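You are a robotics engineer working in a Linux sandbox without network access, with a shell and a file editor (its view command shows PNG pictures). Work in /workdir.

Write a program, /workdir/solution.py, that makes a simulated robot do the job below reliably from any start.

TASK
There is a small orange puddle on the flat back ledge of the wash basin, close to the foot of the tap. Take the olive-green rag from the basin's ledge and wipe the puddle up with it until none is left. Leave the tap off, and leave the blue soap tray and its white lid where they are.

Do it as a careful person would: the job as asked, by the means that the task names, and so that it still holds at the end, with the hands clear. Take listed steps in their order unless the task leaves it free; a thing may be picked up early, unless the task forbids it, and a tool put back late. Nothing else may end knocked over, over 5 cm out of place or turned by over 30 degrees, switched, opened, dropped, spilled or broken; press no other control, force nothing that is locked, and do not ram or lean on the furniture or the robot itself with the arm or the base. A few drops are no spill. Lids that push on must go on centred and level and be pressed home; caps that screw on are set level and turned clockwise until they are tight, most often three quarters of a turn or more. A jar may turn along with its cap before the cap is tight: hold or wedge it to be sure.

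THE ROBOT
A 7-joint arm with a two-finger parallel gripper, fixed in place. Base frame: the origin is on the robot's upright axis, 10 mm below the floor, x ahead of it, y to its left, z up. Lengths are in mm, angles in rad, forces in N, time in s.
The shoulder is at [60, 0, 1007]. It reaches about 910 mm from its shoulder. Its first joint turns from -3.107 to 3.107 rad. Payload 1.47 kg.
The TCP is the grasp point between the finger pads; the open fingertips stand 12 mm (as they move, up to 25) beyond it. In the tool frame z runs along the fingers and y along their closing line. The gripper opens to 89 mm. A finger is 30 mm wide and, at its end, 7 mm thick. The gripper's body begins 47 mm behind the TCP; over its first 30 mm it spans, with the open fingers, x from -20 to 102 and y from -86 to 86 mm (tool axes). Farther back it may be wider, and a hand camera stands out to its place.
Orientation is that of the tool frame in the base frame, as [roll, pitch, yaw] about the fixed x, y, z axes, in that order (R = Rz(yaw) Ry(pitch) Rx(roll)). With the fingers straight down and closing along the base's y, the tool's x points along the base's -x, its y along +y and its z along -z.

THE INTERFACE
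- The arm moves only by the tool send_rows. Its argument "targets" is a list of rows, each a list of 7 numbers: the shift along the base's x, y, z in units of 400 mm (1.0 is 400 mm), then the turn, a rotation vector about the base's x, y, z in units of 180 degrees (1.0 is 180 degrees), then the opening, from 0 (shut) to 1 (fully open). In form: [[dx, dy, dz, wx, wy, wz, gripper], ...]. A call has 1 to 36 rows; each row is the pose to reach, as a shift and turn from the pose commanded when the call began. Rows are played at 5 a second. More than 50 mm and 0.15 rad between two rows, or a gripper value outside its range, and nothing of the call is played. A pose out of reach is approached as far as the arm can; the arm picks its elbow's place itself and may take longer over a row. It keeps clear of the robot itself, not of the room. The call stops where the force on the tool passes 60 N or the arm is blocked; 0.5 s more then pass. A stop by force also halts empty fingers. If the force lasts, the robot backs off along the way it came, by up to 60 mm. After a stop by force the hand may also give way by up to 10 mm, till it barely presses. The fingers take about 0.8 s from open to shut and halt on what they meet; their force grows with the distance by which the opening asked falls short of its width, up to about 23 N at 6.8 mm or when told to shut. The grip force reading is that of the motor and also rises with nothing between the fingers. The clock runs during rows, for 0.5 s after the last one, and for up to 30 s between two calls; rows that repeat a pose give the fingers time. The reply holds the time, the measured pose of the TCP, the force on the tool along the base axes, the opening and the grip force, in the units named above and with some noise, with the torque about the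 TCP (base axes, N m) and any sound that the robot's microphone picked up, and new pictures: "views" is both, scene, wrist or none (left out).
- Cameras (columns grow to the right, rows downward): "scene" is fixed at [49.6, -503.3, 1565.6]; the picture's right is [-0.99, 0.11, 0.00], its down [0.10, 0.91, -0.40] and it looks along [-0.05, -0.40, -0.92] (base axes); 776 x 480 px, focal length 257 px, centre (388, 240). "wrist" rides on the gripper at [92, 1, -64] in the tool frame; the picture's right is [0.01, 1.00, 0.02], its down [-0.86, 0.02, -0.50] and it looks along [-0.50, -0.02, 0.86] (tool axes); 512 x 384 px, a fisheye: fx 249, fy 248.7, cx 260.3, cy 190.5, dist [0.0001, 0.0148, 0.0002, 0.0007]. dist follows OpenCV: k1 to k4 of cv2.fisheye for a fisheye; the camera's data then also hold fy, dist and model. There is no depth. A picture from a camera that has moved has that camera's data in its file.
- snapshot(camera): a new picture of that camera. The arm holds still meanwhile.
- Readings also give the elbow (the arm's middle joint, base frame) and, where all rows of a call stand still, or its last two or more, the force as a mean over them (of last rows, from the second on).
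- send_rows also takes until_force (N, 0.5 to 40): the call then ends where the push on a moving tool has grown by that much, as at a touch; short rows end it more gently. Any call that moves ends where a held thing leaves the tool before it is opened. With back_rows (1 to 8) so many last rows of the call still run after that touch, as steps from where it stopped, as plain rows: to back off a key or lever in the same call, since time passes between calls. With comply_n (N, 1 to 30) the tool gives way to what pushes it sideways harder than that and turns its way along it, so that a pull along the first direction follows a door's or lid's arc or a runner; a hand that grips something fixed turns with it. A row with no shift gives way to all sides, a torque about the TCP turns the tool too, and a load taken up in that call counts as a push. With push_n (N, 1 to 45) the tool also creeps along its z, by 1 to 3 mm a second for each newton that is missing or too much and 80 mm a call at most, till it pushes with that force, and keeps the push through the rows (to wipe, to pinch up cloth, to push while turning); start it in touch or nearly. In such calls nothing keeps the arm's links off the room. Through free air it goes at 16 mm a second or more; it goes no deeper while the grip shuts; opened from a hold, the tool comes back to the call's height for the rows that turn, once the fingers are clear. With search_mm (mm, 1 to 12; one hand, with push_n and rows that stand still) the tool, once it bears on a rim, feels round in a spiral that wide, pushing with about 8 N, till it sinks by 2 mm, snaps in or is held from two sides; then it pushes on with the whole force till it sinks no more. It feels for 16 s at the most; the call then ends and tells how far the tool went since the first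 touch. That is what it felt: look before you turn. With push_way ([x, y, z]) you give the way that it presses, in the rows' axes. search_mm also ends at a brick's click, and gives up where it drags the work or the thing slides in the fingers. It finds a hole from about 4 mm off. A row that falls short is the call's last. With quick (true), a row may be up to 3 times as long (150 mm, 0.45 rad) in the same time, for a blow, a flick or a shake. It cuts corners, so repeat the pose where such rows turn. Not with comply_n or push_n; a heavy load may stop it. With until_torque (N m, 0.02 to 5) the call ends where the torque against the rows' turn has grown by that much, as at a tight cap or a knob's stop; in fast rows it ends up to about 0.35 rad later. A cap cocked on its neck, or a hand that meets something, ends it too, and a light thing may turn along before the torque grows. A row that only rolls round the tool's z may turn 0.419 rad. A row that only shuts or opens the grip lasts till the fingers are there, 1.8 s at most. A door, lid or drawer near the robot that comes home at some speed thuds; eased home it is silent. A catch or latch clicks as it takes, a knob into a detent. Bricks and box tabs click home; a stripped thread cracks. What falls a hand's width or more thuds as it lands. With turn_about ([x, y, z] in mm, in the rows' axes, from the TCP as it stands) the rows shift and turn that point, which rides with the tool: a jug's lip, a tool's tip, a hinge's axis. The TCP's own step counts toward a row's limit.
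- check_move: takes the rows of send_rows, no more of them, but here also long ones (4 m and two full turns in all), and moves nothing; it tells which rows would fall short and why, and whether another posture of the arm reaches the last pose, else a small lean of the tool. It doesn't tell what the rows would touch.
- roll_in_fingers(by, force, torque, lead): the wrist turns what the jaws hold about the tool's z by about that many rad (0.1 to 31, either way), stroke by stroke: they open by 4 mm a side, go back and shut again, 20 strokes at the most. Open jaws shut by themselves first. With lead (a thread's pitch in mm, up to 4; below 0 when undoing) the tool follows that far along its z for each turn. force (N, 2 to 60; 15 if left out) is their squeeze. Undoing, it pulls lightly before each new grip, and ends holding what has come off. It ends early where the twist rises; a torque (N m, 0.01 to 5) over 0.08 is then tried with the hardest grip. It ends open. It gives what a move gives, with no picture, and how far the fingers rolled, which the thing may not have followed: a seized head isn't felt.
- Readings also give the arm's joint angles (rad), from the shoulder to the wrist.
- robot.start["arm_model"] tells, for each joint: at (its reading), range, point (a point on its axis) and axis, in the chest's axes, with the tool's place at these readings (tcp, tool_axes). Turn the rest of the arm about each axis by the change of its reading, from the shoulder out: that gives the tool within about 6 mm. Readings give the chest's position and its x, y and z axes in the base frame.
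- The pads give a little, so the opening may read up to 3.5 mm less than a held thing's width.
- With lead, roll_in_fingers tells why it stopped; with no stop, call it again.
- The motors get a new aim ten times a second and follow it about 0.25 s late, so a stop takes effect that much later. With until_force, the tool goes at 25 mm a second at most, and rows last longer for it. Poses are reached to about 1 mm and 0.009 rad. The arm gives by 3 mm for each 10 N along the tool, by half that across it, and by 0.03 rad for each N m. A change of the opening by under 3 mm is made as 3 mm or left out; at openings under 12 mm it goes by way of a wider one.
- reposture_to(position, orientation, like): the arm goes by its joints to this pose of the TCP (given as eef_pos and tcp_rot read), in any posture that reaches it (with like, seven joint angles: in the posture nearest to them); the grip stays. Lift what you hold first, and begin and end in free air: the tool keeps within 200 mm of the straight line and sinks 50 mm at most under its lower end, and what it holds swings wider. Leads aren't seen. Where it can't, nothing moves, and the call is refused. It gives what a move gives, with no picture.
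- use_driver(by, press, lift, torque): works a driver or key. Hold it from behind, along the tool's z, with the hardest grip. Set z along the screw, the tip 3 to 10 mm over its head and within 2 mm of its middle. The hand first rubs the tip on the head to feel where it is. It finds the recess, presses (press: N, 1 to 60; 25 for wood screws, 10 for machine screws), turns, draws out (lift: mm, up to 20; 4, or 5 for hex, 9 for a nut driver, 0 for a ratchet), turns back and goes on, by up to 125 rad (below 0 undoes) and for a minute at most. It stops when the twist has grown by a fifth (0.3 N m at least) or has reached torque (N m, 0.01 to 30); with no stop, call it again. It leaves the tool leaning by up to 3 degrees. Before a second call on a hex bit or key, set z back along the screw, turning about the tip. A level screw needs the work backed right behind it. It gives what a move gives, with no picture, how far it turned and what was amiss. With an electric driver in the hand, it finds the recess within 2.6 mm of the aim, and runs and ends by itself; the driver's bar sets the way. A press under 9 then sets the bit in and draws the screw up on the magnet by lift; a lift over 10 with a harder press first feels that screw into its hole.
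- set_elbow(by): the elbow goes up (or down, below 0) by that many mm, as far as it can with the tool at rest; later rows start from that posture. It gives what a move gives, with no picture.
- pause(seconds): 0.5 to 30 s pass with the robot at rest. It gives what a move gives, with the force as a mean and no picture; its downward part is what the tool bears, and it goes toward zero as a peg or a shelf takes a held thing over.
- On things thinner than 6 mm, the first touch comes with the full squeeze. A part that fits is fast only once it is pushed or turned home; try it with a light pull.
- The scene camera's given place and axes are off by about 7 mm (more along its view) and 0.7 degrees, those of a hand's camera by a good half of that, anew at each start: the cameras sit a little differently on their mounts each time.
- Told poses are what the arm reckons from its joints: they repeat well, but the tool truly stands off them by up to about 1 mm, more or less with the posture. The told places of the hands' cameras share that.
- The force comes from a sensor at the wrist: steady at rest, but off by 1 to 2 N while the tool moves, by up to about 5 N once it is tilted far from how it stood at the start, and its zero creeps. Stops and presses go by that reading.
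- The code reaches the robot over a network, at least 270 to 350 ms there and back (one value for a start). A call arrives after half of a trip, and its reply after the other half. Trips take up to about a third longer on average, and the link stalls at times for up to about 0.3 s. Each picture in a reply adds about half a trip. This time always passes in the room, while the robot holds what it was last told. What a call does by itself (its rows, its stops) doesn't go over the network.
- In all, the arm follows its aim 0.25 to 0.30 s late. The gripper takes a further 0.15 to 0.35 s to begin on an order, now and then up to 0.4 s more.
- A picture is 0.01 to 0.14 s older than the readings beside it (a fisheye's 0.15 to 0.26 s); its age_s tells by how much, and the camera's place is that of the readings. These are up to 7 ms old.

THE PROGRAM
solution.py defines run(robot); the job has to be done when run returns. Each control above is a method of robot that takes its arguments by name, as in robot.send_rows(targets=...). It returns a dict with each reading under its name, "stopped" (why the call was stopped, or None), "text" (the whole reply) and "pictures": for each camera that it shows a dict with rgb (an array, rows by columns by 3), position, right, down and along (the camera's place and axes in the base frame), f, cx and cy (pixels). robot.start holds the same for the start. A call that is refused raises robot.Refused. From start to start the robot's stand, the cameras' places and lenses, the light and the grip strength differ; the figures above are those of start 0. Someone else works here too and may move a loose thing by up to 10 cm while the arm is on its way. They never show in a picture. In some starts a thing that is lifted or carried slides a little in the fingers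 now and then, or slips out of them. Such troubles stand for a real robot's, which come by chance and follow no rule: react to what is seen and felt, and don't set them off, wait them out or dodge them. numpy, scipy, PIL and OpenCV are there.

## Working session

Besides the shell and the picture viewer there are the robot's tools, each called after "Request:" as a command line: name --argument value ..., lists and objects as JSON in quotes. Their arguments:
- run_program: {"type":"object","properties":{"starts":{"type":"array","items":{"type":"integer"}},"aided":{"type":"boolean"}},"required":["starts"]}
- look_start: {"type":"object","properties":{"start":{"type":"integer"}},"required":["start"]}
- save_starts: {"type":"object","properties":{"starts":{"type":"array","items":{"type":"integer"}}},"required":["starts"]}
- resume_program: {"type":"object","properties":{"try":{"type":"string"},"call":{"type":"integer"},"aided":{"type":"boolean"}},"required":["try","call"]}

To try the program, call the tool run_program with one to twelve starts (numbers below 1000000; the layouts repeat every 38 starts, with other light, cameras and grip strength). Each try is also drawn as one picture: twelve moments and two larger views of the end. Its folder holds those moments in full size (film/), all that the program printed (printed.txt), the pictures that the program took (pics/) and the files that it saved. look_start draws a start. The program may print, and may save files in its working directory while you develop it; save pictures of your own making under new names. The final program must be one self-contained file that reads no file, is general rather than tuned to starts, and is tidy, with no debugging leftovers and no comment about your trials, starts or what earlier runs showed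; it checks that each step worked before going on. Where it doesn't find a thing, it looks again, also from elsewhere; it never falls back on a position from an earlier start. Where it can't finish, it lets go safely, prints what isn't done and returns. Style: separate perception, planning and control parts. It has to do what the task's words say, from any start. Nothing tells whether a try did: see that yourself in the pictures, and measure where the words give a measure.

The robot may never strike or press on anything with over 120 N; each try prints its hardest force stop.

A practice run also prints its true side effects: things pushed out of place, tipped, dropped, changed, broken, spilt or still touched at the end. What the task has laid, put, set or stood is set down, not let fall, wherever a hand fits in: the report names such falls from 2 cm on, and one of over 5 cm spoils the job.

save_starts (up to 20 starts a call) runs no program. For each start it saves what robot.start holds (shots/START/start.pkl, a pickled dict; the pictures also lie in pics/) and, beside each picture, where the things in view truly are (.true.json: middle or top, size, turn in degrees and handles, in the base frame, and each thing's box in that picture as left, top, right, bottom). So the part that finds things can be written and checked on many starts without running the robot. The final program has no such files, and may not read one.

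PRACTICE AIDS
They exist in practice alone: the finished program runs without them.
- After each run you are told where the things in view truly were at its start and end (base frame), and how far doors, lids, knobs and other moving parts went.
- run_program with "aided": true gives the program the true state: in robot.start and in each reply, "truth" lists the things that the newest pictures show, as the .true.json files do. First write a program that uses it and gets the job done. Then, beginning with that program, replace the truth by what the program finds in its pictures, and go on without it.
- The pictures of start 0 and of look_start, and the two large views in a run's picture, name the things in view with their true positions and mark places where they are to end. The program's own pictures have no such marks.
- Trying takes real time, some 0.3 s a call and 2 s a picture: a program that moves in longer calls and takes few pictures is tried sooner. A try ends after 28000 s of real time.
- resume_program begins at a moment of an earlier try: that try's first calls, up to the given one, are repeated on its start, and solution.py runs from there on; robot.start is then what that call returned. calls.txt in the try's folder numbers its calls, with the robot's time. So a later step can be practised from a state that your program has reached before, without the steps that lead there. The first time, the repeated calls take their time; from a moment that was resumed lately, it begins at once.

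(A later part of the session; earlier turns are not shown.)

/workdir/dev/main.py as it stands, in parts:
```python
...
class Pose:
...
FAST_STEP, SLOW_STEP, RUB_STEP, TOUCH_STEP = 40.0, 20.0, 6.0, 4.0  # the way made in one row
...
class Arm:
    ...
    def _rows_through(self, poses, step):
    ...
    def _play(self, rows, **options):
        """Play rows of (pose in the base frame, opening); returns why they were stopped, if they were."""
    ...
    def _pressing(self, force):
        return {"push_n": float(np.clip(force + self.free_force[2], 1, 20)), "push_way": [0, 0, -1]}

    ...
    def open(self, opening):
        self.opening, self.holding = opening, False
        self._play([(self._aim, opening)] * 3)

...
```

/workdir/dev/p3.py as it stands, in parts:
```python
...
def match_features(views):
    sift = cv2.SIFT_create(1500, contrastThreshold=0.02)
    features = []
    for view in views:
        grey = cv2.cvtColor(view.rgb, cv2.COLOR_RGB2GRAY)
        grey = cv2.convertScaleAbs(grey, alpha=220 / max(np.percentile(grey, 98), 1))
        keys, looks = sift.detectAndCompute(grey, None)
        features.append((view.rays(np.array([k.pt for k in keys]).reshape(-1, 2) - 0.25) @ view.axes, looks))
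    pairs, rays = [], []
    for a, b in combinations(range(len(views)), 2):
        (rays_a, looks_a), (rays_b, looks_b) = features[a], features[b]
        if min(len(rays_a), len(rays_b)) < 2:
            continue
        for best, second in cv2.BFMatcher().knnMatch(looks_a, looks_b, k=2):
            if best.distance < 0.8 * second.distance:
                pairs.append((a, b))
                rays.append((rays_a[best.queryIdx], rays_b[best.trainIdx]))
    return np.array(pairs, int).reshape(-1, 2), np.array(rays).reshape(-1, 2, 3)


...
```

```bash
cd /workdir && wc dev/main.py && sed -n 1,420p dev/main.py
```

```text
  828  4148 37659 dev/main.py
"""Wipe the puddle off the wash basin's back ledge with the rag, then put the rag back.

All planning is done in the basin frame: its origin lies on the back wall behind the tap, level with the
ledge; x runs along the wall from the rag's side to the soap tray's, y out of the wall and z up.
Lengths are in mm, angles in degrees, forces in N.
"""
from contextlib import suppress
from dataclasses import dataclass, replace
from itertools import combinations

import cv2
import numpy as np
from scipy import optimize
from scipy.spatial.transform import Rotation

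# The shape of the basin and its fittings, in the basin frame.
HALF_RIM = np.array([(280, 0), (278, 200), (273, 280), (258, 335), (220, 375), (160, 405), (80, 421), (0, 425)], float)
BASIN_MIDDLE = np.array([0.0, 210.0])
DRAIN = np.array([3.5, 177.0, -150.0])
TRAY_AREA = [(110, 0), (310, 0), (310, 170), (110, 170)]
SIDE_WALL_X = -303.0
LEDGE_DEPTH = 112.0
TAP_FOOT, TAP_RADIUS = np.array([0.0, 50.0]), 24.0


class Trouble(Exception):
    """A step did not work."""


class OutOfReach(Trouble):
    """The arm can't get to a pose from its present posture."""


# ---------------------------------------------------------------------------------------------- geometry

def turn(axis, degrees):
    return Rotation.from_euler(axis, degrees, degrees=True).as_matrix()


def angle_between(a, b):
    return abs((a - b + 180) % 360 - 180)


def level_grid(xs, ys, height):
    x, y = np.meshgrid(xs, ys)
    return np.dstack([x, y, np.full_like(x, height)])


def disc(radius):
    return cv2.getStructuringElement(cv2.MORPH_ELLIPSE, (2 * radius + 1, 2 * radius + 1))


def rim_outline():
    return np.vstack([HALF_RIM, HALF_RIM[-2::-1] * [-1, 1]])


@dataclass(frozen=True)
class Frame:
    """An upright frame, given in the robot's base frame."""
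    origin: np.ndarray
    yaw: float

    @property
    def axes(self):
        return turn("z", self.yaw)

    def to_base(self, points):
        return np.asarray(points) @ self.axes.T + self.origin

    def from_base(self, points):
        return (np.asarray(points) - self.origin) @ self.axes


@dataclass(frozen=True)
class View:
    """A picture with the pinhole or fisheye camera that took it."""
    rgb: np.ndarray
    position: np.ndarray
    axes: np.ndarray
    focal: np.ndarray
    centre: np.ndarray
    fisheye: tuple

    @classmethod
    def of(cls, picture):
        axes = np.column_stack([picture[name] for name in ("right", "down", "along")])
        return cls(np.asarray(picture["rgb"]), np.array(picture["position"], float),
                   Rotation.from_matrix(axes).as_matrix(),
                   np.array([picture["f"], picture.get("fy", picture["f"])]),
                   np.array([picture["cx"], picture["cy"]]),
                   tuple(picture["dist"]) if picture.get("model") == "fisheye" else ())

    def within(self, frame):
        return replace(self, position=frame.from_base(self.position), axes=frame.axes.T @ self.axes)

    def corrected(self, mount):
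        """The view with its camera shifted by mount[:3] and turned by mount[3:] (rad), in its own axes."""
        return replace(self, position=self.position + self.axes @ mount[:3],
                       axes=self.axes @ Rotation.from_rotvec(mount[3:]).as_matrix())

    def _stretch(self, angle):
        return 1 + sum(k * angle ** (2 * i + 2) for i, k in enumerate(self.fisheye))

    def project(self, points):
        local = (np.asarray(points) - self.position) @ self.axes
        if not self.fisheye:
            return self.centre + self.focal * local[..., :2] / np.maximum(local[..., 2:], 1e-3)
        off_axis = np.linalg.norm(local[..., :2], axis=-1, keepdims=True) + 1e-9
        angle = np.arctan2(off_axis, local[..., 2:])
        return self.centre + self.focal * local[..., :2] / off_axis * angle * self._stretch(angle)

    def own_rays(self, pixels):
        """Unit rays through the pixels, in the camera's own axes."""
        flat = (np.asarray(pixels, float) - self.centre) / self.focal
        radius = np.linalg.norm(flat, axis=-1, keepdims=True) + 1e-9
        angle = np.arctan(radius)
        if self.fisheye:
            for _ in range(12):
                angle = radius / self._stretch(angle)
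        return np.concatenate([flat / radius * np.sin(angle), np.cos(angle)], axis=-1)

    def sample(self, grid, blur=0.0):
        """The colours seen at a grid of points; black where they lie outside the picture."""
        pixels = np.clip(self.project(grid), -1e4, 1e4).astype(np.float32)
        picture = self.rgb.astype(np.float32)
        if blur:
            picture = cv2.GaussianBlur(picture, (0, 0), blur)
        return cv2.remap(picture, pixels[..., 0], pixels[..., 1], cv2.INTER_LINEAR)


# --------------------------------------------------------------------------- perception: where the basin is

SEARCH_RANGE, SEARCH_CELL, TEMPLATE_CELLS = 1100.0, 12.0, 65
SEARCH_HEIGHTS = np.arange(760.0, 941.0, 20.0)
SEARCH_YAWS = np.arange(0.0, 360.0, 4.0)
MOUNT_SPREAD = np.array([2.5, 2.5, 2.5, 0.005, 0.005, 0.005])


def basin_evidence(view, height):
    """Map of the floor plan, for a rim at this height: edges of white glaze (x, y), blue, and dark spots below."""
    ticks = np.arange(-SEARCH_RANGE, SEARCH_RANGE, SEARCH_CELL)
    white = np.percentile(view.rgb[..., 2], 97)
    colour = view.sample(level_grid(ticks, ticks, height), blur=1.0)
    seen = cv2.erode((colour.sum(-1) > 12).astype(np.uint8), np.ones((3, 3)))
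    level = np.log(colour + 0.1 * white)
    blue = np.clip((level[..., 2] - level[..., 0] - 0.45) / 0.3, 0, 1)
    glaze = np.clip(2 * level[..., 2] - level[..., 0], np.log(0.35 * white), np.log(1.4 * white))
    edges = np.dstack(np.gradient(cv2.GaussianBlur(glaze, (0, 0), 0.7))[::-1])
    steepness = np.linalg.norm(edges, axis=-1)
    edges *= (seen * steepness / (steepness ** 2 + 0.09 ** 2))[..., None]
    bowl = view.sample(level_grid(ticks, ticks, height + DRAIN[2]), blur=1.0)[..., 2]
    ring = cv2.circle(np.zeros((9, 9), np.uint8), (4, 4), 4, 1)
    spots = np.clip(np.log((cv2.erode(bowl, ring) + 5) / (cv2.blur(bowl, (3, 3)) + 5)) / 0.4, 0, 1)
    return np.dstack([edges, blue, cv2.dilate(spots, np.ones((2, 2)))]).astype(np.float32)


def basin_template(yaw):
    """What basin_evidence shows of a basin at this yaw: its rim, the soap tray and the drain."""
    def patch(outline, blur):
        corners = (np.asarray(outline) - BASIN_MIDDLE) @ turn("z", yaw)[:2, :2].T / SEARCH_CELL + TEMPLATE_CELLS // 2
        image = np.zeros((TEMPLATE_CELLS, TEMPLATE_CELLS), np.uint8)
        cv2.fillPoly(image, [np.round(corners * 16).astype(np.int32)], 255, cv2.LINE_AA, 4)
        return cv2.GaussianBlur(image / 255.0, (0, 0), blur)

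    edges = np.dstack(np.gradient(patch(rim_outline() * 0.985, 0.8))[::-1])
    edges /= np.linalg.norm(edges, axis=-1).sum()
    tray = patch(TRAY_AREA, 1.0) * 0.2 * (SEARCH_CELL / 100) ** 2
    drain = patch(DRAIN[:2] + [(-6, -6), (6, -6), (6, 6), (-6, 6)], 0.6)
    return np.dstack([edges, tray, 0.3 * drain / drain.sum()]).astype(np.float32)


def find_basin(views):
    """The rough basin frame from views in the base frame, or None if no place stands out."""
    templates = [basin_template(yaw) for yaw in SEARCH_YAWS]
    found = []
    for height in SEARCH_HEIGHTS:
        evidence = sum(basin_evidence(view, height) for view in views) / len(views)
        for yaw, template in zip(SEARCH_YAWS, templates):
            _, score, _, corner = cv2.minMaxLoc(cv2.matchTemplate(evidence, template, cv2.TM_CCORR))
            middle = (np.array(corner) + TEMPLATE_CELLS // 2) * SEARCH_CELL - SEARCH_RANGE
            found.append((score, Frame(np.r_[middle - turn("z", yaw)[:2, :2] @ BASIN_MIDDLE, height], yaw)))
    score, best = max(found, key=lambda entry: entry[0])
    rival = max(other for other, frame in found if angle_between(frame.yaw, best.yaw) > 25)
    return best if score > max(0.45, 1.12 * rival) else None


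def match_features(views):
    """Features seen in two views: the pairs of view numbers, and the two rays in the cameras' own axes."""
    sift = cv2.SIFT_create(1500, contrastThreshold=0.02)
    features = []
    for view in views:
        grey = cv2.cvtColor(view.rgb, cv2.COLOR_RGB2GRAY)
        keys, looks = sift.detectAndCompute(cv2.convertScaleAbs(grey, alpha=220 / max(np.percentile(grey, 98), 1)), None)
        features.append((view.own_rays(np.array([key.pt for key in keys]).reshape(-1, 2) - 0.25), looks))
    pairs, rays = [], []
    for a, b in combinations(range(len(views)), 2):
        (rays_a, looks_a), (rays_b, looks_b) = features[a], features[b]
        if min(len(rays_a), len(rays_b)) < 2:
            continue
        for best, second in cv2.BFMatcher().knnMatch(looks_a, looks_b, k=2):
            if best.distance < 0.8 * second.distance:
                pairs.append((a, b))
                rays.append((rays_a[best.queryIdx], rays_b[best.trainIdx]))
    return np.array(pairs, int).reshape(-1, 2), np.array(rays).reshape(-1, 2, 3)


def sight_lines(views, pairs, rays):
    origins = np.array([view.position for view in views])[pairs]
    ways = np.einsum("npij,npj->npi", np.array([view.axes for view in views])[pairs], rays)
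    return origins[:, 0], ways[:, 0], origins[:, 1], ways[:, 1]


def triangulate(origins_a, ways_a, origins_b, ways_b):
    """Where pairs of sight lines cross, and by how much they miss (inf where they give no depth)."""
    across = np.cross(ways_a, ways_b)
    spread = np.linalg.norm(across, axis=-1, keepdims=True) + 1e-9
    baseline = origins_b - origins_a
    range_a = np.sum(np.cross(baseline, ways_b) * across, axis=-1, keepdims=True) / spread ** 2
    range_b = np.sum(np.cross(baseline, ways_a) * across, axis=-1, keepdims=True) / spread ** 2
    near_a, near_b = origins_a + range_a * ways_a, origins_b + range_b * ways_b
    sound = ((spread > 0.12) & (range_a > 50) & (range_b > 50))[:, 0]
    return (near_a + near_b) / 2, np.where(sound, np.linalg.norm(near_a - near_b, axis=-1), np.inf)


def densest(values, width=8.0):
    """The middle and the count of the fullest window of values."""
    values = np.sort(values)
    counts = np.searchsorted(values, values + width) - np.arange(len(values))
    first = int(np.argmax(counts))
    return float(np.median(values[first:first + counts[first]])), int(counts[first])


def measure_walls(views, rough):
    """Fit the two tiled walls and the error of the camera's mount; returns (basin frame, mount) or None."""
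    pairs, rays = match_features(views)
    points, gaps = triangulate(*sight_lines([view.within(rough) for view in views], pairs, rays))
    usable = (gaps < 8) & (points[:, 2] > 30) & (points[:, 2] < 400)
    on_back = usable & (np.abs(points[:, 1]) < 90) & (np.abs(points[:, 0]) < 500)
    if on_back.sum() < 60:
        return None
    skew = max(np.arange(-12, 12.1, 0.5), key=lambda angle: densest((points[on_back] @ turn("z", angle))[:, 1])[1])
    points = points @ turn("z", skew)
    back = densest(points[on_back, 1])[0]
    on_side = usable & (np.abs(points[:, 0] - SIDE_WALL_X) < 90) & (points[:, 1] > back + 20)
    if on_side.sum() < 12:
        return None
    side = densest(points[on_side, 0])[0]
    on_back &= (np.abs(points[:, 1] - back) < 10) & (points[:, 0] > side + 15)
    on_side &= np.abs(points[:, 0] - side) < 10
    used = on_back | on_side
    normal = np.eye(3)[on_back[used].astype(int)]

    def misfit(guess):
        mount, frame, corner = guess[:6], Frame(rough.origin, rough.yaw + guess[6]), np.r_[guess[7:], 0]
        origin_a, way_a, origin_b, way_b = sight_lines([view.corrected(mount).within(frame) for view in views],
                                                       pairs[used], rays[used])
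        reach = np.sum((corner - origin_a) * normal, axis=1) / np.sum(way_a * normal, axis=1)
        aim = origin_a + reach[:, None] * way_a - origin_b
        error = aim / np.linalg.norm(aim, axis=1, keepdims=True) - way_b
        return np.r_[error.ravel() / 0.004, 2 * mount / MOUNT_SPREAD]

    fit = optimize.least_squares(misfit, np.r_[np.zeros(6), skew, side, back], loss="soft_l1",
                                 x_scale=np.r_[MOUNT_SPREAD, 1, 3, 3]).x
    if np.any(np.abs(fit[:6]) > 6 * MOUNT_SPREAD):
        return None
    yaw = rough.yaw + fit[6]
    return Frame(rough.origin + turn("z", yaw) @ [fit[7] - SIDE_WALL_X, fit[8], 0], yaw), fit[:6]


def measure_ledge(views):
    """The height at which the views agree on the colours of the ledge beside the tap, or None."""
    def agreement(height):
        grid = level_grid(np.arange(-150.0, -TAP_RADIUS - 4), np.arange(12.0, LEDGE_DEPTH - 4), height)
        patterns = []
        for view in views:
            level = np.log(view.sample(grid) + 4)
            tint = level[..., 0] - level[..., 2]
            pattern = (cv2.GaussianBlur(tint, (0, 0), 1.5) - cv2.GaussianBlur(tint, (0, 0), 6)).ravel()
            patterns.append(pattern / (np.linalg.norm(pattern) + 1e-9))
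        return np.mean([a @ b for a, b in combinations(patterns, 2)])

    score, height = max((agreement(height), height) for height in np.arange(-70.0, 71.0))
    return height if score > 0.6 and abs(height) < 70 else None


def shows_drain(view):
    """Whether the dark disc of the drain is seen where it should be."""
    ticks = np.arange(-52.0, 53.0, 2.0)
    around = level_grid(ticks, ticks, 0.0)
    radius, level = np.linalg.norm(around, axis=-1), view.sample(DRAIN + around)[..., 2]
    return np.percentile(level[radius < 28], 85) < 0.75 * np.percentile(level[(radius > 42) & (radius < 52)], 20)


def measure_basin(views, rough):
    """The exact basin frame and the camera's mount error, or None if walls, ledge and drain don't agree."""
    walls = measure_walls(views, rough)
    if walls is None:
        return None
    frame, mount = walls
    views = [view.corrected(mount) for view in views]
    height = measure_ledge([view.within(frame) for view in views])
    if height is None:
        return None
    frame = Frame(frame.origin + [0, 0, height], frame.yaw)
    return (frame, mount) if sum(shows_drain(view.within(frame)) for view in views) >= 2 else None


# ------------------------------------------------------------------------- perception: the rag and the spill

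SPILL_WARMTH = 0.075


class BasinMap:
    """A view laid out on the ledge's level, a cell to the mm, in log colours relative to the clean glaze."""

    def __init__(self, view):
        self.grid = level_grid(np.arange(-285.0, 285.0), np.arange(-10.0, 400.0), 0.0)
        self.x, self.y = self.grid[..., 0], self.grid[..., 1]
        self.eye = view.position
        inside = np.zeros(self.x.shape, np.uint8)
        cv2.fillPoly(inside, [(rim_outline() - self.grid[0, 0, :2]).astype(np.int32)], 1)
        self.inside = cv2.erode(inside, disc(4)) > 0
        level = np.log(cv2.GaussianBlur(view.sample(self.grid), (0, 0), 1.0) + 4)
        ledge = level[self.inside & (self.x < -TAP_RADIUS) & (self.y < LEDGE_DEPTH - 3)]
        glaze = ledge[ledge[:, 2] > np.percentile(ledge[:, 2], 97) - 0.2]
        red, green, blue = np.moveaxis(level - np.median(glaze, axis=0), -1, 0)
        self.brightness, self.warmth, self.olive = green, red - blue, green - blue
        self.orange = red - green

    def patches(self, mask, least):
        """The connected patches of the mask that cover the least area (mm2), largest first."""
        count, labels, stats, _ = cv2.connectedComponentsWithStats(mask.astype(np.uint8))
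        order = sorted(range(1, count), key=lambda label: -stats[label, cv2.CC_STAT_AREA])
        return [labels == label for label in order if stats[label, cv2.CC_STAT_AREA] >= least]

    def rag(self):
        """The cells that the rag covers, as rows of (x, y); None if it isn't seen."""
        cloth = self.inside & (self.olive > 0.33) & (self.brightness < -0.45) & (self.orange < 0.6 * self.olive)
        cloth = cv2.morphologyEx(cloth.astype(np.uint8), cv2.MORPH_CLOSE, disc(2))
        patches = self.patches(cv2.morphologyEx(cloth, cv2.MORPH_OPEN, disc(6)), 700)
        return self.grid[patches[0]][:, :2] if patches else None

    def has_rag_at(self, point):
        rag = self.rag()
        return rag is not None and np.sum(np.linalg.norm(rag - point, axis=1) < 20) > 700

    def sunk(self, cell, height):
        """Where a thing that shows at this cell is, if it lies at another height than the ledge."""
        return self.eye[:2] + (cell - self.eye[:2]) * (1 - height / self.eye[2])

    def open_ledge(self):
        """The part of the ledge on the rag's side of the tap that is neither covered nor in deep shade."""
        lit = cv2.erode((self.brightness > -0.75).astype(np.uint8), disc(1)) > 0
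        cloth = (self.olive > 0.3) & (self.orange < 0.4 * self.olive)
        clear = cv2.erode((lit & ~cloth).astype(np.uint8), disc(3)) > 0
        off_tap = np.hypot(self.x - TAP_FOOT[0], self.y - TAP_FOOT[1]) > TAP_RADIUS + 2
        return clear & off_tap & (self.x < -TAP_RADIUS) & (self.x > -262) & (self.y > 5) & (self.y < LEDGE_DEPTH - 2)

    def spill(self):
        """The orange cells of the open ledge, as rows of (x, y); shadows look warm too, so they need more colour."""
        shade = np.maximum(-self.brightness - 0.3, 0)
        wet = self.open_ledge() & (self.warmth > SPILL_WARMTH + 0.25 * shade) & (self.orange > 0.02 + 0.05 * shade)
        return np.vstack([np.empty((0, 2))] + [self.grid[patch][:, :2] for patch in self.patches(wet, 5)])


# ---------------------------------------------------------------------------------------------- planning

FINGER_CORNER = np.array([-15.0, 0.0, 24.5])  # the shut fingertips' lowest edge, in the tool frame
LEDGE_TILT = 52.0  # lean that keeps wrist and camera clear of the glass shelf and the wall
CARRY_HEIGHT, HOP_HEIGHT, LOWEST_HEIGHT = 46.0, 24.0, -22.0
WIPE_AREA = np.array([(-215.0, 29.0), (-39.0, 92.0)])  # where shut fingers clear the walls, spout and ledge's edge
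PINCH_AREA = np.array([(-205.0, 40.0), (-88.0, 88.0)])  # the same for open fingers
BOWL_AREA = np.array([(-150.0, 180.0), (-60.0, 260.0)])  # where the hand fits down into the bowl
PINCH_OFFSET = np.array([12.0, 8.0])  # from the rag's middle, away from the room's corner
TAP_BERTH = TAP_RADIUS + 22.0
ASIDE = np.array([-205.0, 62.0, 35.0])  # where the held rag leaves the camera a free view of the puddle's place
LEDGE_GATE = np.array([-160.0, 110.0, CARRY_HEIGHT])  # where the hand passes in under the shelf
LANE_WIDTH, LANE_RUN_OUT, SHORTEST_LANE = 24.0, 15.0, 45.0


@dataclass(frozen=True)
class Pose:
    position: np.ndarray
    axes: np.ndarray


def hand_pose(position, tilt, swing=0.0, roll=0.0):
    """The hand, camera uppermost: tilted from straight down toward the wall, then swung toward the tap."""
    straight_down = np.array([[0.0, -1.0, 0.0], [-1.0, 0.0, 0.0], [0.0, 0.0, -1.0]])
    return Pose(np.array(position, float), turn("z", swing) @ turn("x", -tilt) @ straight_down @ turn("z", roll))


def fingertip_pose(point, tilt, swing):
    axes = hand_pose(point, tilt, swing).axes
    return Pose(np.asarray(point) - axes @ FINGER_CORNER, axes)


def ledge_pose(x, y, height):
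    """Fingertips over the ledge; toward the tap the hand swings round to keep its body off the spout."""
    return fingertip_pose((x, y, height), LEDGE_TILT, np.interp(x, [-170, -100, -50], [0, 30, 42]))


def bowl_pose(x, y, height):
    """Fingertips in the bowl; the hand leans so that its camera clears the ledge and its wrist the front rim."""
    return fingertip_pose((x, y, height), np.interp(y, BOWL_AREA[:, 1], [32, 15]), 0.0)


def ledge_path(points, spacing=20.0):
    """Poses from the first of these fingertip points through the others."""
    poses = []
    for start, end in zip(points, points[1:]):
        count = max(1, int(np.ceil(np.linalg.norm(np.subtract(end, start)) / spacing)))
        poses += [ledge_pose(*point) for point in np.linspace(start, end, count + 1)[1:]]
    return poses


HUB = np.array([-20.0, 380.0, 280.0])
OVERVIEW = hand_pose((-20, 350, 260), 35)
LEDGE_VIEW = hand_pose((-140, 170, 75), 50)
SURVEY_VIEWS = [hand_pose((-150, 270, 150), 40, -10, -15), hand_pose((-100, 255, 130), 35, 0, 30),
```

```bash
cd /workdir && sed -n 420,830p dev/main.py
```

```text
SURVEY_VIEWS = [hand_pose((-150, 270, 150), 40, -10, -15), hand_pose((-100, 255, 130), 35, 0, 30),
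                hand_pose((-30, 255, 120), 55, 15, 20), hand_pose((-80, 250, 85), 55, 5, -10),
                hand_pose((-140, 225, 85), 45)]
OTHER_VIEWS = [hand_pose((-160, 280, 180), 45), hand_pose((-20, 270, 150), 45, -20),
               hand_pose((-90, 250, 110), 55, 10, 15)]


def turn_to_wall(axes, wrist_angle):
    """Poses at the hub that turn the camera's side toward the wall, the way round that the wrist allows."""
    swing = np.degrees(np.arctan2(axes[0, 0], -axes[1, 0]))
    swing = min(swing + np.array([-360, 0, 360]), key=lambda angle: abs(np.degrees(wrist_angle) + angle))
    return [hand_pose(HUB, 0, swing * share) for share in (2 / 3, 1 / 3)]


def pinch_point(rag):
    """Where to gather a fold of a rag on the ledge; None if too little of it lies there."""
    on_ledge = rag[rag[:, 1] < LEDGE_DEPTH]
    if len(on_ledge) < 1200:
        return None
    return np.clip(on_ledge.mean(axis=0) + PINCH_OFFSET, *PINCH_AREA)


def short_of_tap(x, y):
    """The point, drawn back along the ledge as far as the fingers need to clear the tap's foot."""
    berth = np.sqrt(max(TAP_BERTH ** 2 - (y - TAP_FOOT[1]) ** 2, 0.0))
    return min(x, TAP_FOOT[0] - berth), y


def lane_strokes(cells):
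    """Strokes along the ledge that cover the cells; they lead away from the tap, so nothing is pushed against it."""
    low, high = cells.min(axis=0), cells.max(axis=0)
    count = int(np.ceil((high[1] - low[1] + 1) / LANE_WIDTH))
    lanes = np.unique(np.clip(np.linspace(low[1], high[1], 2 * count + 1)[1::2], *WIPE_AREA[:, 1]))
    start = np.clip(high[0], WIPE_AREA[0, 0] + SHORTEST_LANE, WIPE_AREA[1, 0])
    end = np.clip(low[0] - LANE_RUN_OUT, WIPE_AREA[0, 0], start - SHORTEST_LANE)
    return [[short_of_tap(start, y), (end, y)] for y in sorted(lanes, key=lambda y: abs(y - lanes.mean()))]


def polishing_strokes(cells):
    """Across the cells' tap side and out along their front, the same along their back, then through the middle."""
    (end, back), (start, front) = np.clip([cells.min(axis=0) - [LANE_RUN_OUT, 0], cells.max(axis=0)], *WIPE_AREA)
    across = [short_of_tap(start, y) for y in np.linspace(back, front, 6)]
    return [across + [(end, front)], across[::-1] + [(end, back)], lane_strokes(cells)[0]]


# ----------------------------------------------------------------------------------------------- control

MOST_ROWS = 36
FULL_OPENING, PINCH_OPENING = 1.0, 0.7
THINNEST_FOLD = 1.2
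TOUCH_FORCE = 3.0
FAST_STEP, SLOW_STEP, RUB_STEP, TOUCH_STEP = 40.0, 20.0, 6.0, 4.0  # the way made in one row
STEP_ANGLE = 0.12  # rad


class Arm:
    """Moves the hand through poses given in its working frame, and watches the grip."""

    def __init__(self, robot):
        self.robot = robot
        self.reading = robot.start
        self.frame = Frame(np.zeros(3), 0.0)
        self.mount = np.zeros(6)
        self.opening = FULL_OPENING
        self.holding = False
        self.free_force = np.zeros(3)
        self._aim = self._measured()
        self._aim_is_exact = True

    def _measured(self):
        return Pose(np.array(self.reading["eef_pos"], float), Rotation.from_euler("xyz", self.reading["tcp_rot"]).as_matrix())

    @property
    def pose(self):
        measured = self._measured()
        return Pose(self.frame.from_base(measured.position), self.frame.axes.T @ measured.axes)

    @property
    def fingertips(self):
        return self.pose.position + self.pose.axes @ FINGER_CORNER

    def _rows_through(self, poses, step):
        rows, last = [], self._aim
        for pose in poses:
            goal = Pose(self.frame.to_base(pose.position), self.frame.axes @ pose.axes)
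            shift, spin = goal.position - last.position, Rotation.from_matrix(goal.axes @ last.axes.T).as_rotvec()
            count = max(1, int(np.ceil(max(np.linalg.norm(shift) / step, np.linalg.norm(spin) / STEP_ANGLE))))
            rows += [(Pose(last.position + shift * share, Rotation.from_rotvec(spin * share).as_matrix() @ last.axes),
                      self.opening) for share in np.arange(1, count + 1) / count]
            last = goal
        return rows

    def _play(self, rows, **options):
        """Play rows of (pose in the base frame, opening); returns why they were stopped, if they were."""
        stopped = None
        while rows and not stopped:
            batch, rows = rows[:MOST_ROWS], rows[MOST_ROWS:]
            targets = [[*((pose.position - self._aim.position) / 400),
                        *(Rotation.from_matrix(pose.axes @ self._aim.axes.T).as_rotvec() / np.pi), opening]
                       for pose, opening in batch]
            self.reading = self.robot.send_rows(targets=np.array(targets).tolist(), **options)
            stopped = self.reading["stopped"]
            in_free_air = not stopped and not options
            self._aim = batch[-1][0] if in_free_air and self._aim_is_exact else self._measured()
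            self._aim_is_exact = in_free_air
        return stopped

    def _check_grip(self, stopped):
        if not self.holding:
            return
        if stopped:
            self.reading = self.robot.pause(seconds=0.5)
        if self.reading["gripper_width"] < THINNEST_FOLD:
            self.holding = False
            raise Trouble("the rag slipped out of the fingers")

    def move(self, *poses, step=FAST_STEP):
        """Go through free air and come to rest."""
        rows = self._rows_through(poses, step)
        stopped = self._play(rows + rows[-1:])
        self._check_grip(stopped)
        if stopped:
            raise Trouble(f"a move was stopped ({stopped})")
        if np.linalg.norm(self.pose.position - poses[-1].position) > 8:
            self._aim = self._measured()
            raise OutOfReach("a move fell short")
        self.free_force = self.frame.axes.T @ self.reading["wrist_force"]

    def touch(self, pose):
        """Go toward the pose until the hand meets something."""
        stopped = self._play(self._rows_through([pose], TOUCH_STEP), until_force=TOUCH_FORCE)
        self._check_grip(None)
        if not stopped:
            raise Trouble("nothing was felt under the fingers")

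    def _pressing(self, force):
        return {"push_n": float(np.clip(force + self.free_force[2], 1, 20)), "push_way": [0, 0, -1]}

    def rub(self, poses, force):
        """Bear down and slide through the poses."""
        stopped = self._play([(self._aim, self.opening)] * 3 + self._rows_through(poses, RUB_STEP), **self._pressing(force))
        self._check_grip(stopped)
        if stopped:
            raise Trouble(f"a stroke was stopped ({stopped})")

    def pinch(self, force):
        """Shut the fingers while they bear down, which gathers a fold between them."""
        openings = [self.opening] * 4 + list(np.linspace(self.opening, 0, 8)[1:]) + [0.0] * 3
        self.opening = 0.0
        stopped = self._play([(self._aim, opening) for opening in openings], **self._pressing(force))
        self.holding = not stopped and self.reading["gripper_width"] >= THINNEST_FOLD
        if not self.holding:
            raise Trouble("the fingers caught no fold")

    def spread(self, force):
        """Open the fingers while they bear down, which smooths the fold out again."""
        openings = [0.0] * 2 + list(np.linspace(0, PINCH_OPENING, 6)[1:]) + [PINCH_OPENING] * 2
        self.opening, self.holding = PINCH_OPENING, False
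        self._play([(self._aim, opening) for opening in openings], **self._pressing(force))

    def open(self, opening):
        self.opening, self.holding = opening, False
        self._play([(self._aim, opening)] * 3)

    def raise_elbow(self, height):
        missing = height - self.frame.from_base(self.reading["elbow"])[2]
        if missing > 30:
            self.reading = self.robot.set_elbow(by=float(missing))

    def resume_posture(self, reading):
        """Go by the joints to the pose and posture of an earlier reading."""
        self.reading = self.robot.reposture_to(position=reading["eef_pos"], orientation=reading["tcp_rot"],
                                               like=reading["joint angles"])
        self._aim, self._aim_is_exact = self._measured(), False

    def picture(self, camera="wrist"):
        """A new view, in the base frame."""
        return View.of(self.robot.snapshot(camera=camera)["pictures"][camera])

    def look(self):
        """A new map of the basin from the hand's camera."""
        return BasinMap(self.picture().corrected(self.mount).within(self.frame))


# ----------------------------------------------------------------------------------------------- the job

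PINCH_FORCE, WIPE_FORCE, SPREAD_FORCE = 8.0, 5.0, 3.0
ELBOW_HEIGHT = 400.0
HOME_TOLERANCE = 35.0
SEARCH_TURNS = (-30, 60, 40, -140)
MOST_ATTEMPTS, MOST_ROUNDS = 8, 10


class Job:
    def __init__(self, robot):
        self.robot = robot
        self.arm = Arm(robot)
        self.overview_reading = None
        self.at_ledge = False
        self.home = None  # the rag's middle where it was taken
        self.grip_offset = np.zeros(2)  # from the rag's middle to the fingers
        self.wetted = np.empty((0, 2))  # every cell that was ever seen wet
        self.rounds = 0
        self.polished = False

    def spot_basin(self):
        """Find the basin roughly; if need be, draw the hand in, turn it and look again."""
        views = [View.of(picture) for picture in self.robot.start["pictures"].values()]
        rough = find_basin(views)
        for angle in SEARCH_TURNS:
            if rough:
                break
            pose = self.arm.pose
            self.arm.move(Pose(pose.position * [0.94, 0.94, 1] + [0, 0, 30], turn("z", angle) @ pose.axes))
            views += [self.arm.picture("wrist"), self.arm.picture("scene")]
            rough = find_basin(views) or find_basin(views[-2:])
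        if rough is None:
            raise Trouble("the basin was not found")
        return rough

    def survey(self):
        """Come before the basin and measure where it is."""
        arm = self.arm
        arm.frame = self.spot_basin()
        arm.move(Pose(HUB, arm.pose.axes))
        arm.move(*turn_to_wall(arm.pose.axes, arm.reading["joint angles"][6]), OVERVIEW)
        arm.raise_elbow(ELBOW_HEIGHT)
        self.overview_reading = arm.reading
        views = [arm.picture()]
        rough = find_basin(views) or find_basin(views + [arm.picture("scene")])
        if rough is None:
            raise Trouble("the basin was not seen from above")
        arm.frame = rough
        for poses in (SURVEY_VIEWS, OTHER_VIEWS):
            for pose in poses:
                self.visit(pose)
                views.append(arm.picture())
            measured = measure_basin(views, rough)
            if measured:
                arm.frame, arm.mount = measured
                self.visit(LEDGE_VIEW)
                arm.raise_elbow(ELBOW_HEIGHT)
                return
        raise Trouble("the basin's place could not be measured")

    def unwind(self):
        """Take the hand up into free air and bring the arm back to the posture that it had there."""
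        with suppress(OutOfReach):
            if self.at_ledge:
                self.stand_back()
        with suppress(OutOfReach):
            self.arm.move(Pose(HUB, self.arm.pose.axes))
        self.at_ledge = False
        self.arm.resume_posture(self.overview_reading)

    def visit(self, pose):
        """Go to a pose before the basin."""
        try:
            self.arm.move(pose)
        except OutOfReach:
            self.unwind()
            self.arm.move(pose)

    def glide(self, x, y, height):
        """Move the fingertips over the ledge, rising before they travel."""
        if not self.at_ledge:
            self.at_ledge = True
            self.arm.move(LEDGE_VIEW, ledge_pose(*LEDGE_GATE), step=SLOW_STEP)
        start = self.arm.fingertips
        risen = (*start[:2], max(start[2], HOP_HEIGHT))
        self.arm.move(*ledge_path([start, risen, (x, y, height)]), step=SLOW_STEP)

    def stand_back(self):
        """Bring the hand out from under the shelf, to where it sees the whole ledge."""
        if self.at_ledge:
            self.glide(*self.arm.fingertips[:2], CARRY_HEIGHT)
            self.glide(*LEDGE_GATE)
        self.arm.move(LEDGE_VIEW)
        self.at_ledge = False

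    def look_round(self):
        """Maps of the basin: from before the ledge, then from elsewhere for as long as more are asked for."""
        self.stand_back()
        yield self.arm.look()
        for pose in OTHER_VIEWS:
            self.arm.move(pose)
            seen = self.arm.look()
            self.arm.move(LEDGE_VIEW)
            yield seen

    def take_rag(self):
        """Find the rag, pinch up a fold of it and lift it."""
        self.let_go()
        seen = next((seen for seen in self.look_round() if seen.rag() is not None), None)
        if seen is None:
            raise Trouble("the rag was not found")
        middle, point = seen.rag().mean(axis=0), pinch_point(seen.rag())
        if point is None:
            self.take_from_bowl(np.clip(seen.sunk(middle, DRAIN[2] + 35), *BOWL_AREA))
        else:
            self.take_from_ledge(point, middle)

    def take_from_ledge(self, point, middle):
        self.glide(*point, CARRY_HEIGHT)
        self.glide(*point, HOP_HEIGHT)
        if not self.arm.look().has_rag_at(point):
            raise Trouble("the rag is no longer where it was seen")
        self.arm.touch(ledge_pose(*point, LOWEST_HEIGHT))
        self.arm.pinch(PINCH_FORCE)
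        self.note_grip(point - middle, middle)
        self.glide(*point, CARRY_HEIGHT)

    def take_from_bowl(self, point):
        above = bowl_pose(*point, CARRY_HEIGHT)
        self.arm.move(above, step=SLOW_STEP)
        try:
            self.arm.touch(bowl_pose(*point, DRAIN[2] + LOWEST_HEIGHT))
            self.arm.pinch(PINCH_FORCE)
            self.note_grip(np.zeros(2), ASIDE[:2])
        finally:
            self.arm.move(above, step=SLOW_STEP)

    def note_grip(self, offset, home):
        self.grip_offset = offset
        if self.home is None:
            self.home = home

    def note_spill(self, seen):
        spill = seen.spill()
        self.wetted = np.vstack([self.wetted, spill])
        self.polished &= not len(spill)
        return spill

    def stroke(self, points):
        self.glide(*points[0], HOP_HEIGHT)
        self.arm.touch(ledge_pose(*points[0], LOWEST_HEIGHT))
        height = self.arm.fingertips[2]
        self.arm.rub(ledge_path([(x, y, height) for x, y in points], RUB_STEP), WIPE_FORCE)

    def wipe(self):
        """Wipe what is seen until a look finds nothing, and go over the whole wetted place once more."""
        while self.rounds < MOST_ROUNDS:
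            self.glide(*ASIDE)
            spill = self.note_spill(self.arm.look())
            if self.polished or not len(self.wetted):
                return
            self.rounds += 1
            for points in lane_strokes(spill) if len(spill) else polishing_strokes(self.wetted):
                self.stroke(points)
            self.polished = not len(spill)

    def let_go(self):
        """Lay a held rag down at its place, or else just open the fingers where there is room for them."""
        if self.arm.holding:
            point = np.clip(self.home + self.grip_offset, *PINCH_AREA)
            self.glide(*point, HOP_HEIGHT)
            self.arm.touch(ledge_pose(*point, LOWEST_HEIGHT))
            self.arm.spread(SPREAD_FORCE)
        elif self.arm.opening != PINCH_OPENING:
            if self.at_ledge:
                self.glide(*np.clip(self.arm.fingertips[:2], *PINCH_AREA), HOP_HEIGHT)
            self.arm.open(PINCH_OPENING)

    def inspect(self):
        """With the hand clear, the ledge has to be clean and the rag at its place."""
        for seen in self.look_round():
            if len(self.note_spill(seen)):
                raise Trouble("some of the puddle is left")
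            rag = seen.rag()
            if rag is None or np.linalg.norm(rag.mean(axis=0) - self.home) > HOME_TOLERANCE:
                raise Trouble("the rag is not back at its place")
            if len(self.wetted):
                return
        raise Trouble("no puddle was found")

    def do(self):
        self.survey()
        for attempt in range(1, MOST_ATTEMPTS + 1):
            try:
                if not self.arm.holding:
                    self.take_rag()
                self.wipe()
                self.let_go()
                self.inspect()
                return
            except Trouble as trouble:
                if attempt == MOST_ATTEMPTS or self.rounds == MOST_ROUNDS:
                    raise
                print(f"Trying again: {trouble}.")
                if isinstance(trouble, OutOfReach):
                    self.unwind()

    def withdraw(self):
        """Let go and get clear of the ledge, as far as that still works."""
        for step in (self.let_go, self.stand_back) if self.at_ledge or self.arm.holding else ():
            try:
                step()
            except (Trouble, self.robot.Refused) as trouble:
                print(f"While withdrawing: {trouble}.")


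def run(robot):
    job = Job(robot)
    try:
        job.do()
        print("Done: the puddle is wiped up and the rag is back on the ledge.")
    except (Trouble, robot.Refused) as trouble:
        job.withdraw()
        print(f"Not done: {'putting the rag back' if job.polished else 'wiping the puddle up'}, as {trouble}.")
```

```bash
cd /workdir && ls; ls runs | tail -30; cat dev/dbg.py; cat dev/rv.py; cat dev/sheet.py
```

```text
dev
pics
runs
shots
solution.py
start0
019_start3
019_start354
019_start6
019_start7
020_start115
020_start12
020_start14
020_start16
020_start3
020_start5
020_start63
020_start7
021_start0
021_start10
021_start13
021_start18
021_start2
021_start20
021_start25
021_start3
021_start4
021_start8
021_start9
022_start10
022_start13
022_start14
022_start18
022_start21
022_start3
022_start4


# ---- development wrapper
import pickle as _pk
np.set_printoptions(suppress=True, precision=1, linewidth=220)
_run = run
_ARM = []
_init = Arm.__init__
def _i(self, robot): _init(self, robot); _ARM.append(self)
Arm.__init__ = _i
_play = Arm._play
_LOG = []
def _p(self, rows, **o):
    s = _play(self, rows, **o); r = self.reading
    _LOG.append(f"t{r['time_s']} n{len(rows)} {'T' if 'until_force' in o else 'P' if o else '-'} tip {self.fingertips} F {self.frame.axes.T @ r['wrist_force']} w {r['gripper_width']} {r['finger_force']} elb {self.frame.from_base(r['elbow']).round()} q {r['joint angles']} {s or ''}")
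    return s
Arm._play = _p
_look = Arm.look
_V = []
def _l(self):
    v = self.picture().corrected(self.mount).within(self.frame); _V.append(v.__dict__)
    m = BasinMap(v); rag = m.rag()
    _LOG.append(f"LOOK {len(_V)-1} rag {None if rag is None else (len(rag), rag.mean(0))} spill {[(len(s), s.min(0).tolist(), s.max(0).tolist()) for s in [m.spill()] if len(s)]}")
    return m
Arm.look = _l
_mb = measure_basin
_SV = []
def measure_basin(views, rough):
    _SV.append(([v.__dict__ for v in views], rough.__dict__)); return _mb(views, rough)
def run(robot):
    try:
        _run(robot)
    finally:
        a = _ARM[-1]
        _pk.dump(dict(surveys=_SV, views=_V, frame=a.frame.__dict__, mount=a.mount), open('looks.pkl', 'wb'))
        open('log.txt', 'w').write('\n'.join(_LOG) + '\n')
from load import *
import re
runs=sorted(glob.glob(f'runs/{sys.argv[1]}_*'),key=lambda r:int(r.split('start')[1]))
mode=sys.argv[2] if len(sys.argv)>2 else 'p'
ims=[]
for r in runs:
    L=looks(r);s=r.split('start')[1]
    if mode=='p': ims+=[label(panel(L[i],s=1.0),f'{s}:{i}') for i in(2,3,-2,-1)]
    elif mode=='e': ims+=[label(panel(L[i],s=1.0),f'{s}:{i}') for i in(0,-1)]
    elif mode=='a': ims+=[label(panel(v,s=1.0),f'{s}:{i}') for i,v in enumerate(L)]
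    else: ims+=[label(zoom(L[int(mode)],x0=-140,x1=-5,s=2.2 if len(runs)<9 else 1.55),s)]
    log=open(r+'/log.txt').read().split('\n')
    T=[l for l in log if ' T tip' in l];P=[l for l in log if ' P tip' in l]
    num=lambda l,k:np.array(re.search(k+r' \[(.*?)\]',l).group(1).split(),float)
    print(s,'touch',[int(num(l,'tip')[2].round()) for l in T],'end',[int(num(l,'tip')[2].round()) for l in P],'w',[l.split(' w ')[1].split()[0] for l in P[:-1:3]],'spill',[l.split('spill ')[1].split(',')[0].strip('[(]') for l in log if 'LOOK' in l])
grid(ims,4 if len(runs)<9 or mode in 'pea' else 6)
import sys,cv2,glob,numpy as np
run=sys.argv[1];pat=sys.argv[2] if len(sys.argv)>2 else '*wrist';cols=int(sys.argv[3]) if len(sys.argv)>3 else 3
fs=sorted(glob.glob(f'{run}/pics/{pat}.png'))
if len(sys.argv)>4: fs=eval('fs['+sys.argv[4]+']')
ims=[]
for f in fs:
    im=cv2.imread(f); im=(255*(im/255.)**0.75).astype(np.uint8)
    cv2.putText(im,f.split('/')[-1][:3],(5,20),0,0.7,(0,255,255),2);ims.append(im)
while len(ims)%cols: ims.append(ims[0]*0)
cv2.imwrite('/workdir/dev/m.png',np.vstack([np.hstack(ims[i:i+cols]) for i in range(0,len(ims),cols)]))
```

```bash
cd /workdir && awk 'length>120{print FILENAME": "FNR": "length}' dev/main.py; python3 - <<'E'
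import ast,re
src=open('dev/main.py').read()
t=ast.parse(src)
names=set()
for n in ast.walk(t):
    if isinstance(n,(ast.FunctionDef,ast.ClassDef)): names.add(n.name)
    if isinstance(n,ast.Name) and isinstance(n.ctx,ast.Store): names.add(n.id)
    if isinstance(n,ast.Attribute) and isinstance(n.ctx,ast.Store): names.add(n.attr)
for n in sorted(names):
    if len(re.findall(r'\b'+re.escape(n)+r'\b',src))<2: print('once',n)
E
ls runs/022_start10 runs/022_start10/film | head -40; for r in runs/022_*; do echo $r; cat $r/printed.txt; done
```

```text
dev/main.py: 193: 121
dev/main.py: 490: 126
dev/main.py: 560: 124
once run
runs/022_start10:
calls.txt
film
film.png
log.txt
looks.pkl
pics
printed.txt
solution.py

runs/022_start10/film:
00_0s.png
01_13s.png
02_34s.png
03_45s.png
04_65s.png
05_76s.png
06_114s.png
07_132s.png
08_151s.png
09_169s.png
10_200s.png
11_214s.png
runs/022_start10
INJECTED drop at [-99.8 164.6  23.8] width 0.0
Trying again: the rag slipped out of the fingers.
Done: the puddle is wiped up and the rag is back on the ledge.
runs/022_start13
INJECTED drop at [-150.8  140.3   20.9] width 0.0
Trying again: the rag slipped out of the fingers.
Trying again: the rag is not back at its place.
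Done: the puddle is wiped up and the rag is back on the ledge.
runs/022_start14
INJECTED drop at [-170.6  135.2   21.7] width 0.0
Trying again: the rag slipped out of the fingers.
Done: the puddle is wiped up and the rag is back on the ledge.
runs/022_start18
INJECTED drop at [-70.9 126.1  20.6] width 0.0
Trying again: the rag slipped out of the fingers.
Done: the puddle is wiped up and the rag is back on the ledge.
runs/022_start21
Trying again: INJECTED.
Done: the puddle is wiped up and the rag is back on the ledge.
runs/022_start3
OutOfReach('a move fell short') time_s: 25.7 | eef_pos: [159.9, -534.4, 940.2] | tcp_rot: [-2.836, -0.883, -0.932] | wrist_force: [0.0, 0.0, 0.1] | moment: [0.02, 0.01, 0.01] | gripper_width: 88.9 | finger_force: 0.0 | joint angles: [0.693, -1.838, -0.984, 1.84, 1.59, -1.286, -3.06] | elbow: [-134.9, -218.9, 957.9] | out of reach, approached as far as the arm can: row 5 (row 5: joint 7 at its end (1 is at the shoulder); short by 10.0 mm and 0.14 rad) | joints allow a 
Done: the puddle is wiped up and the rag is back on the ledge.
runs/022_start4
Done: the puddle is wiped up and the rag is back on the ledge.
```

```bash
cd /workdir && python3 - <<'E'
s=open('dev/main.py').read()
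s=s.replace("""        keys, looks = sift.detectAndCompute(cv2.convertScaleAbs(grey, alpha=220 / max(np.percentile(grey, 98), 1)), None)
""","""        grey = cv2.convertScaleAbs(grey, alpha=220 / max(np.percentile(grey, 98), 1))
        keys, looks = sift.detectAndCompute(grey, None)
""")
s=s.replace("""        return Pose(np.array(self.reading["eef_pos"], float), Rotation.from_euler("xyz", self.reading["tcp_rot"]).as_matrix())
""","""        axes = Rotation.from_euler("xyz", self.reading["tcp_rot"]).as_matrix()
        return Pose(np.array(self.reading["eef_pos"], float), axes)
""")
s=s.replace("""        stopped = self._play([(self._aim, self.opening)] * 3 + self._rows_through(poses, RUB_STEP), **self._pressing(force))
""","""        rows = [(self._aim, self.opening)] * 3 + self._rows_through(poses, RUB_STEP)
        stopped = self._play(rows, **self._pressing(force))
""")
open('dev/main.py','w').write(s)
E
awk 'length>120{print FILENAME": "FNR": "length}' dev/main.py; cp dev/main.py solution.py; python3 -c "import solution; print('ok')"; rm -rf __pycache__; md5sum solution.py
```

```text
ok
af2213a1760951d8e368f96bd4c10ffc  solution.py
```

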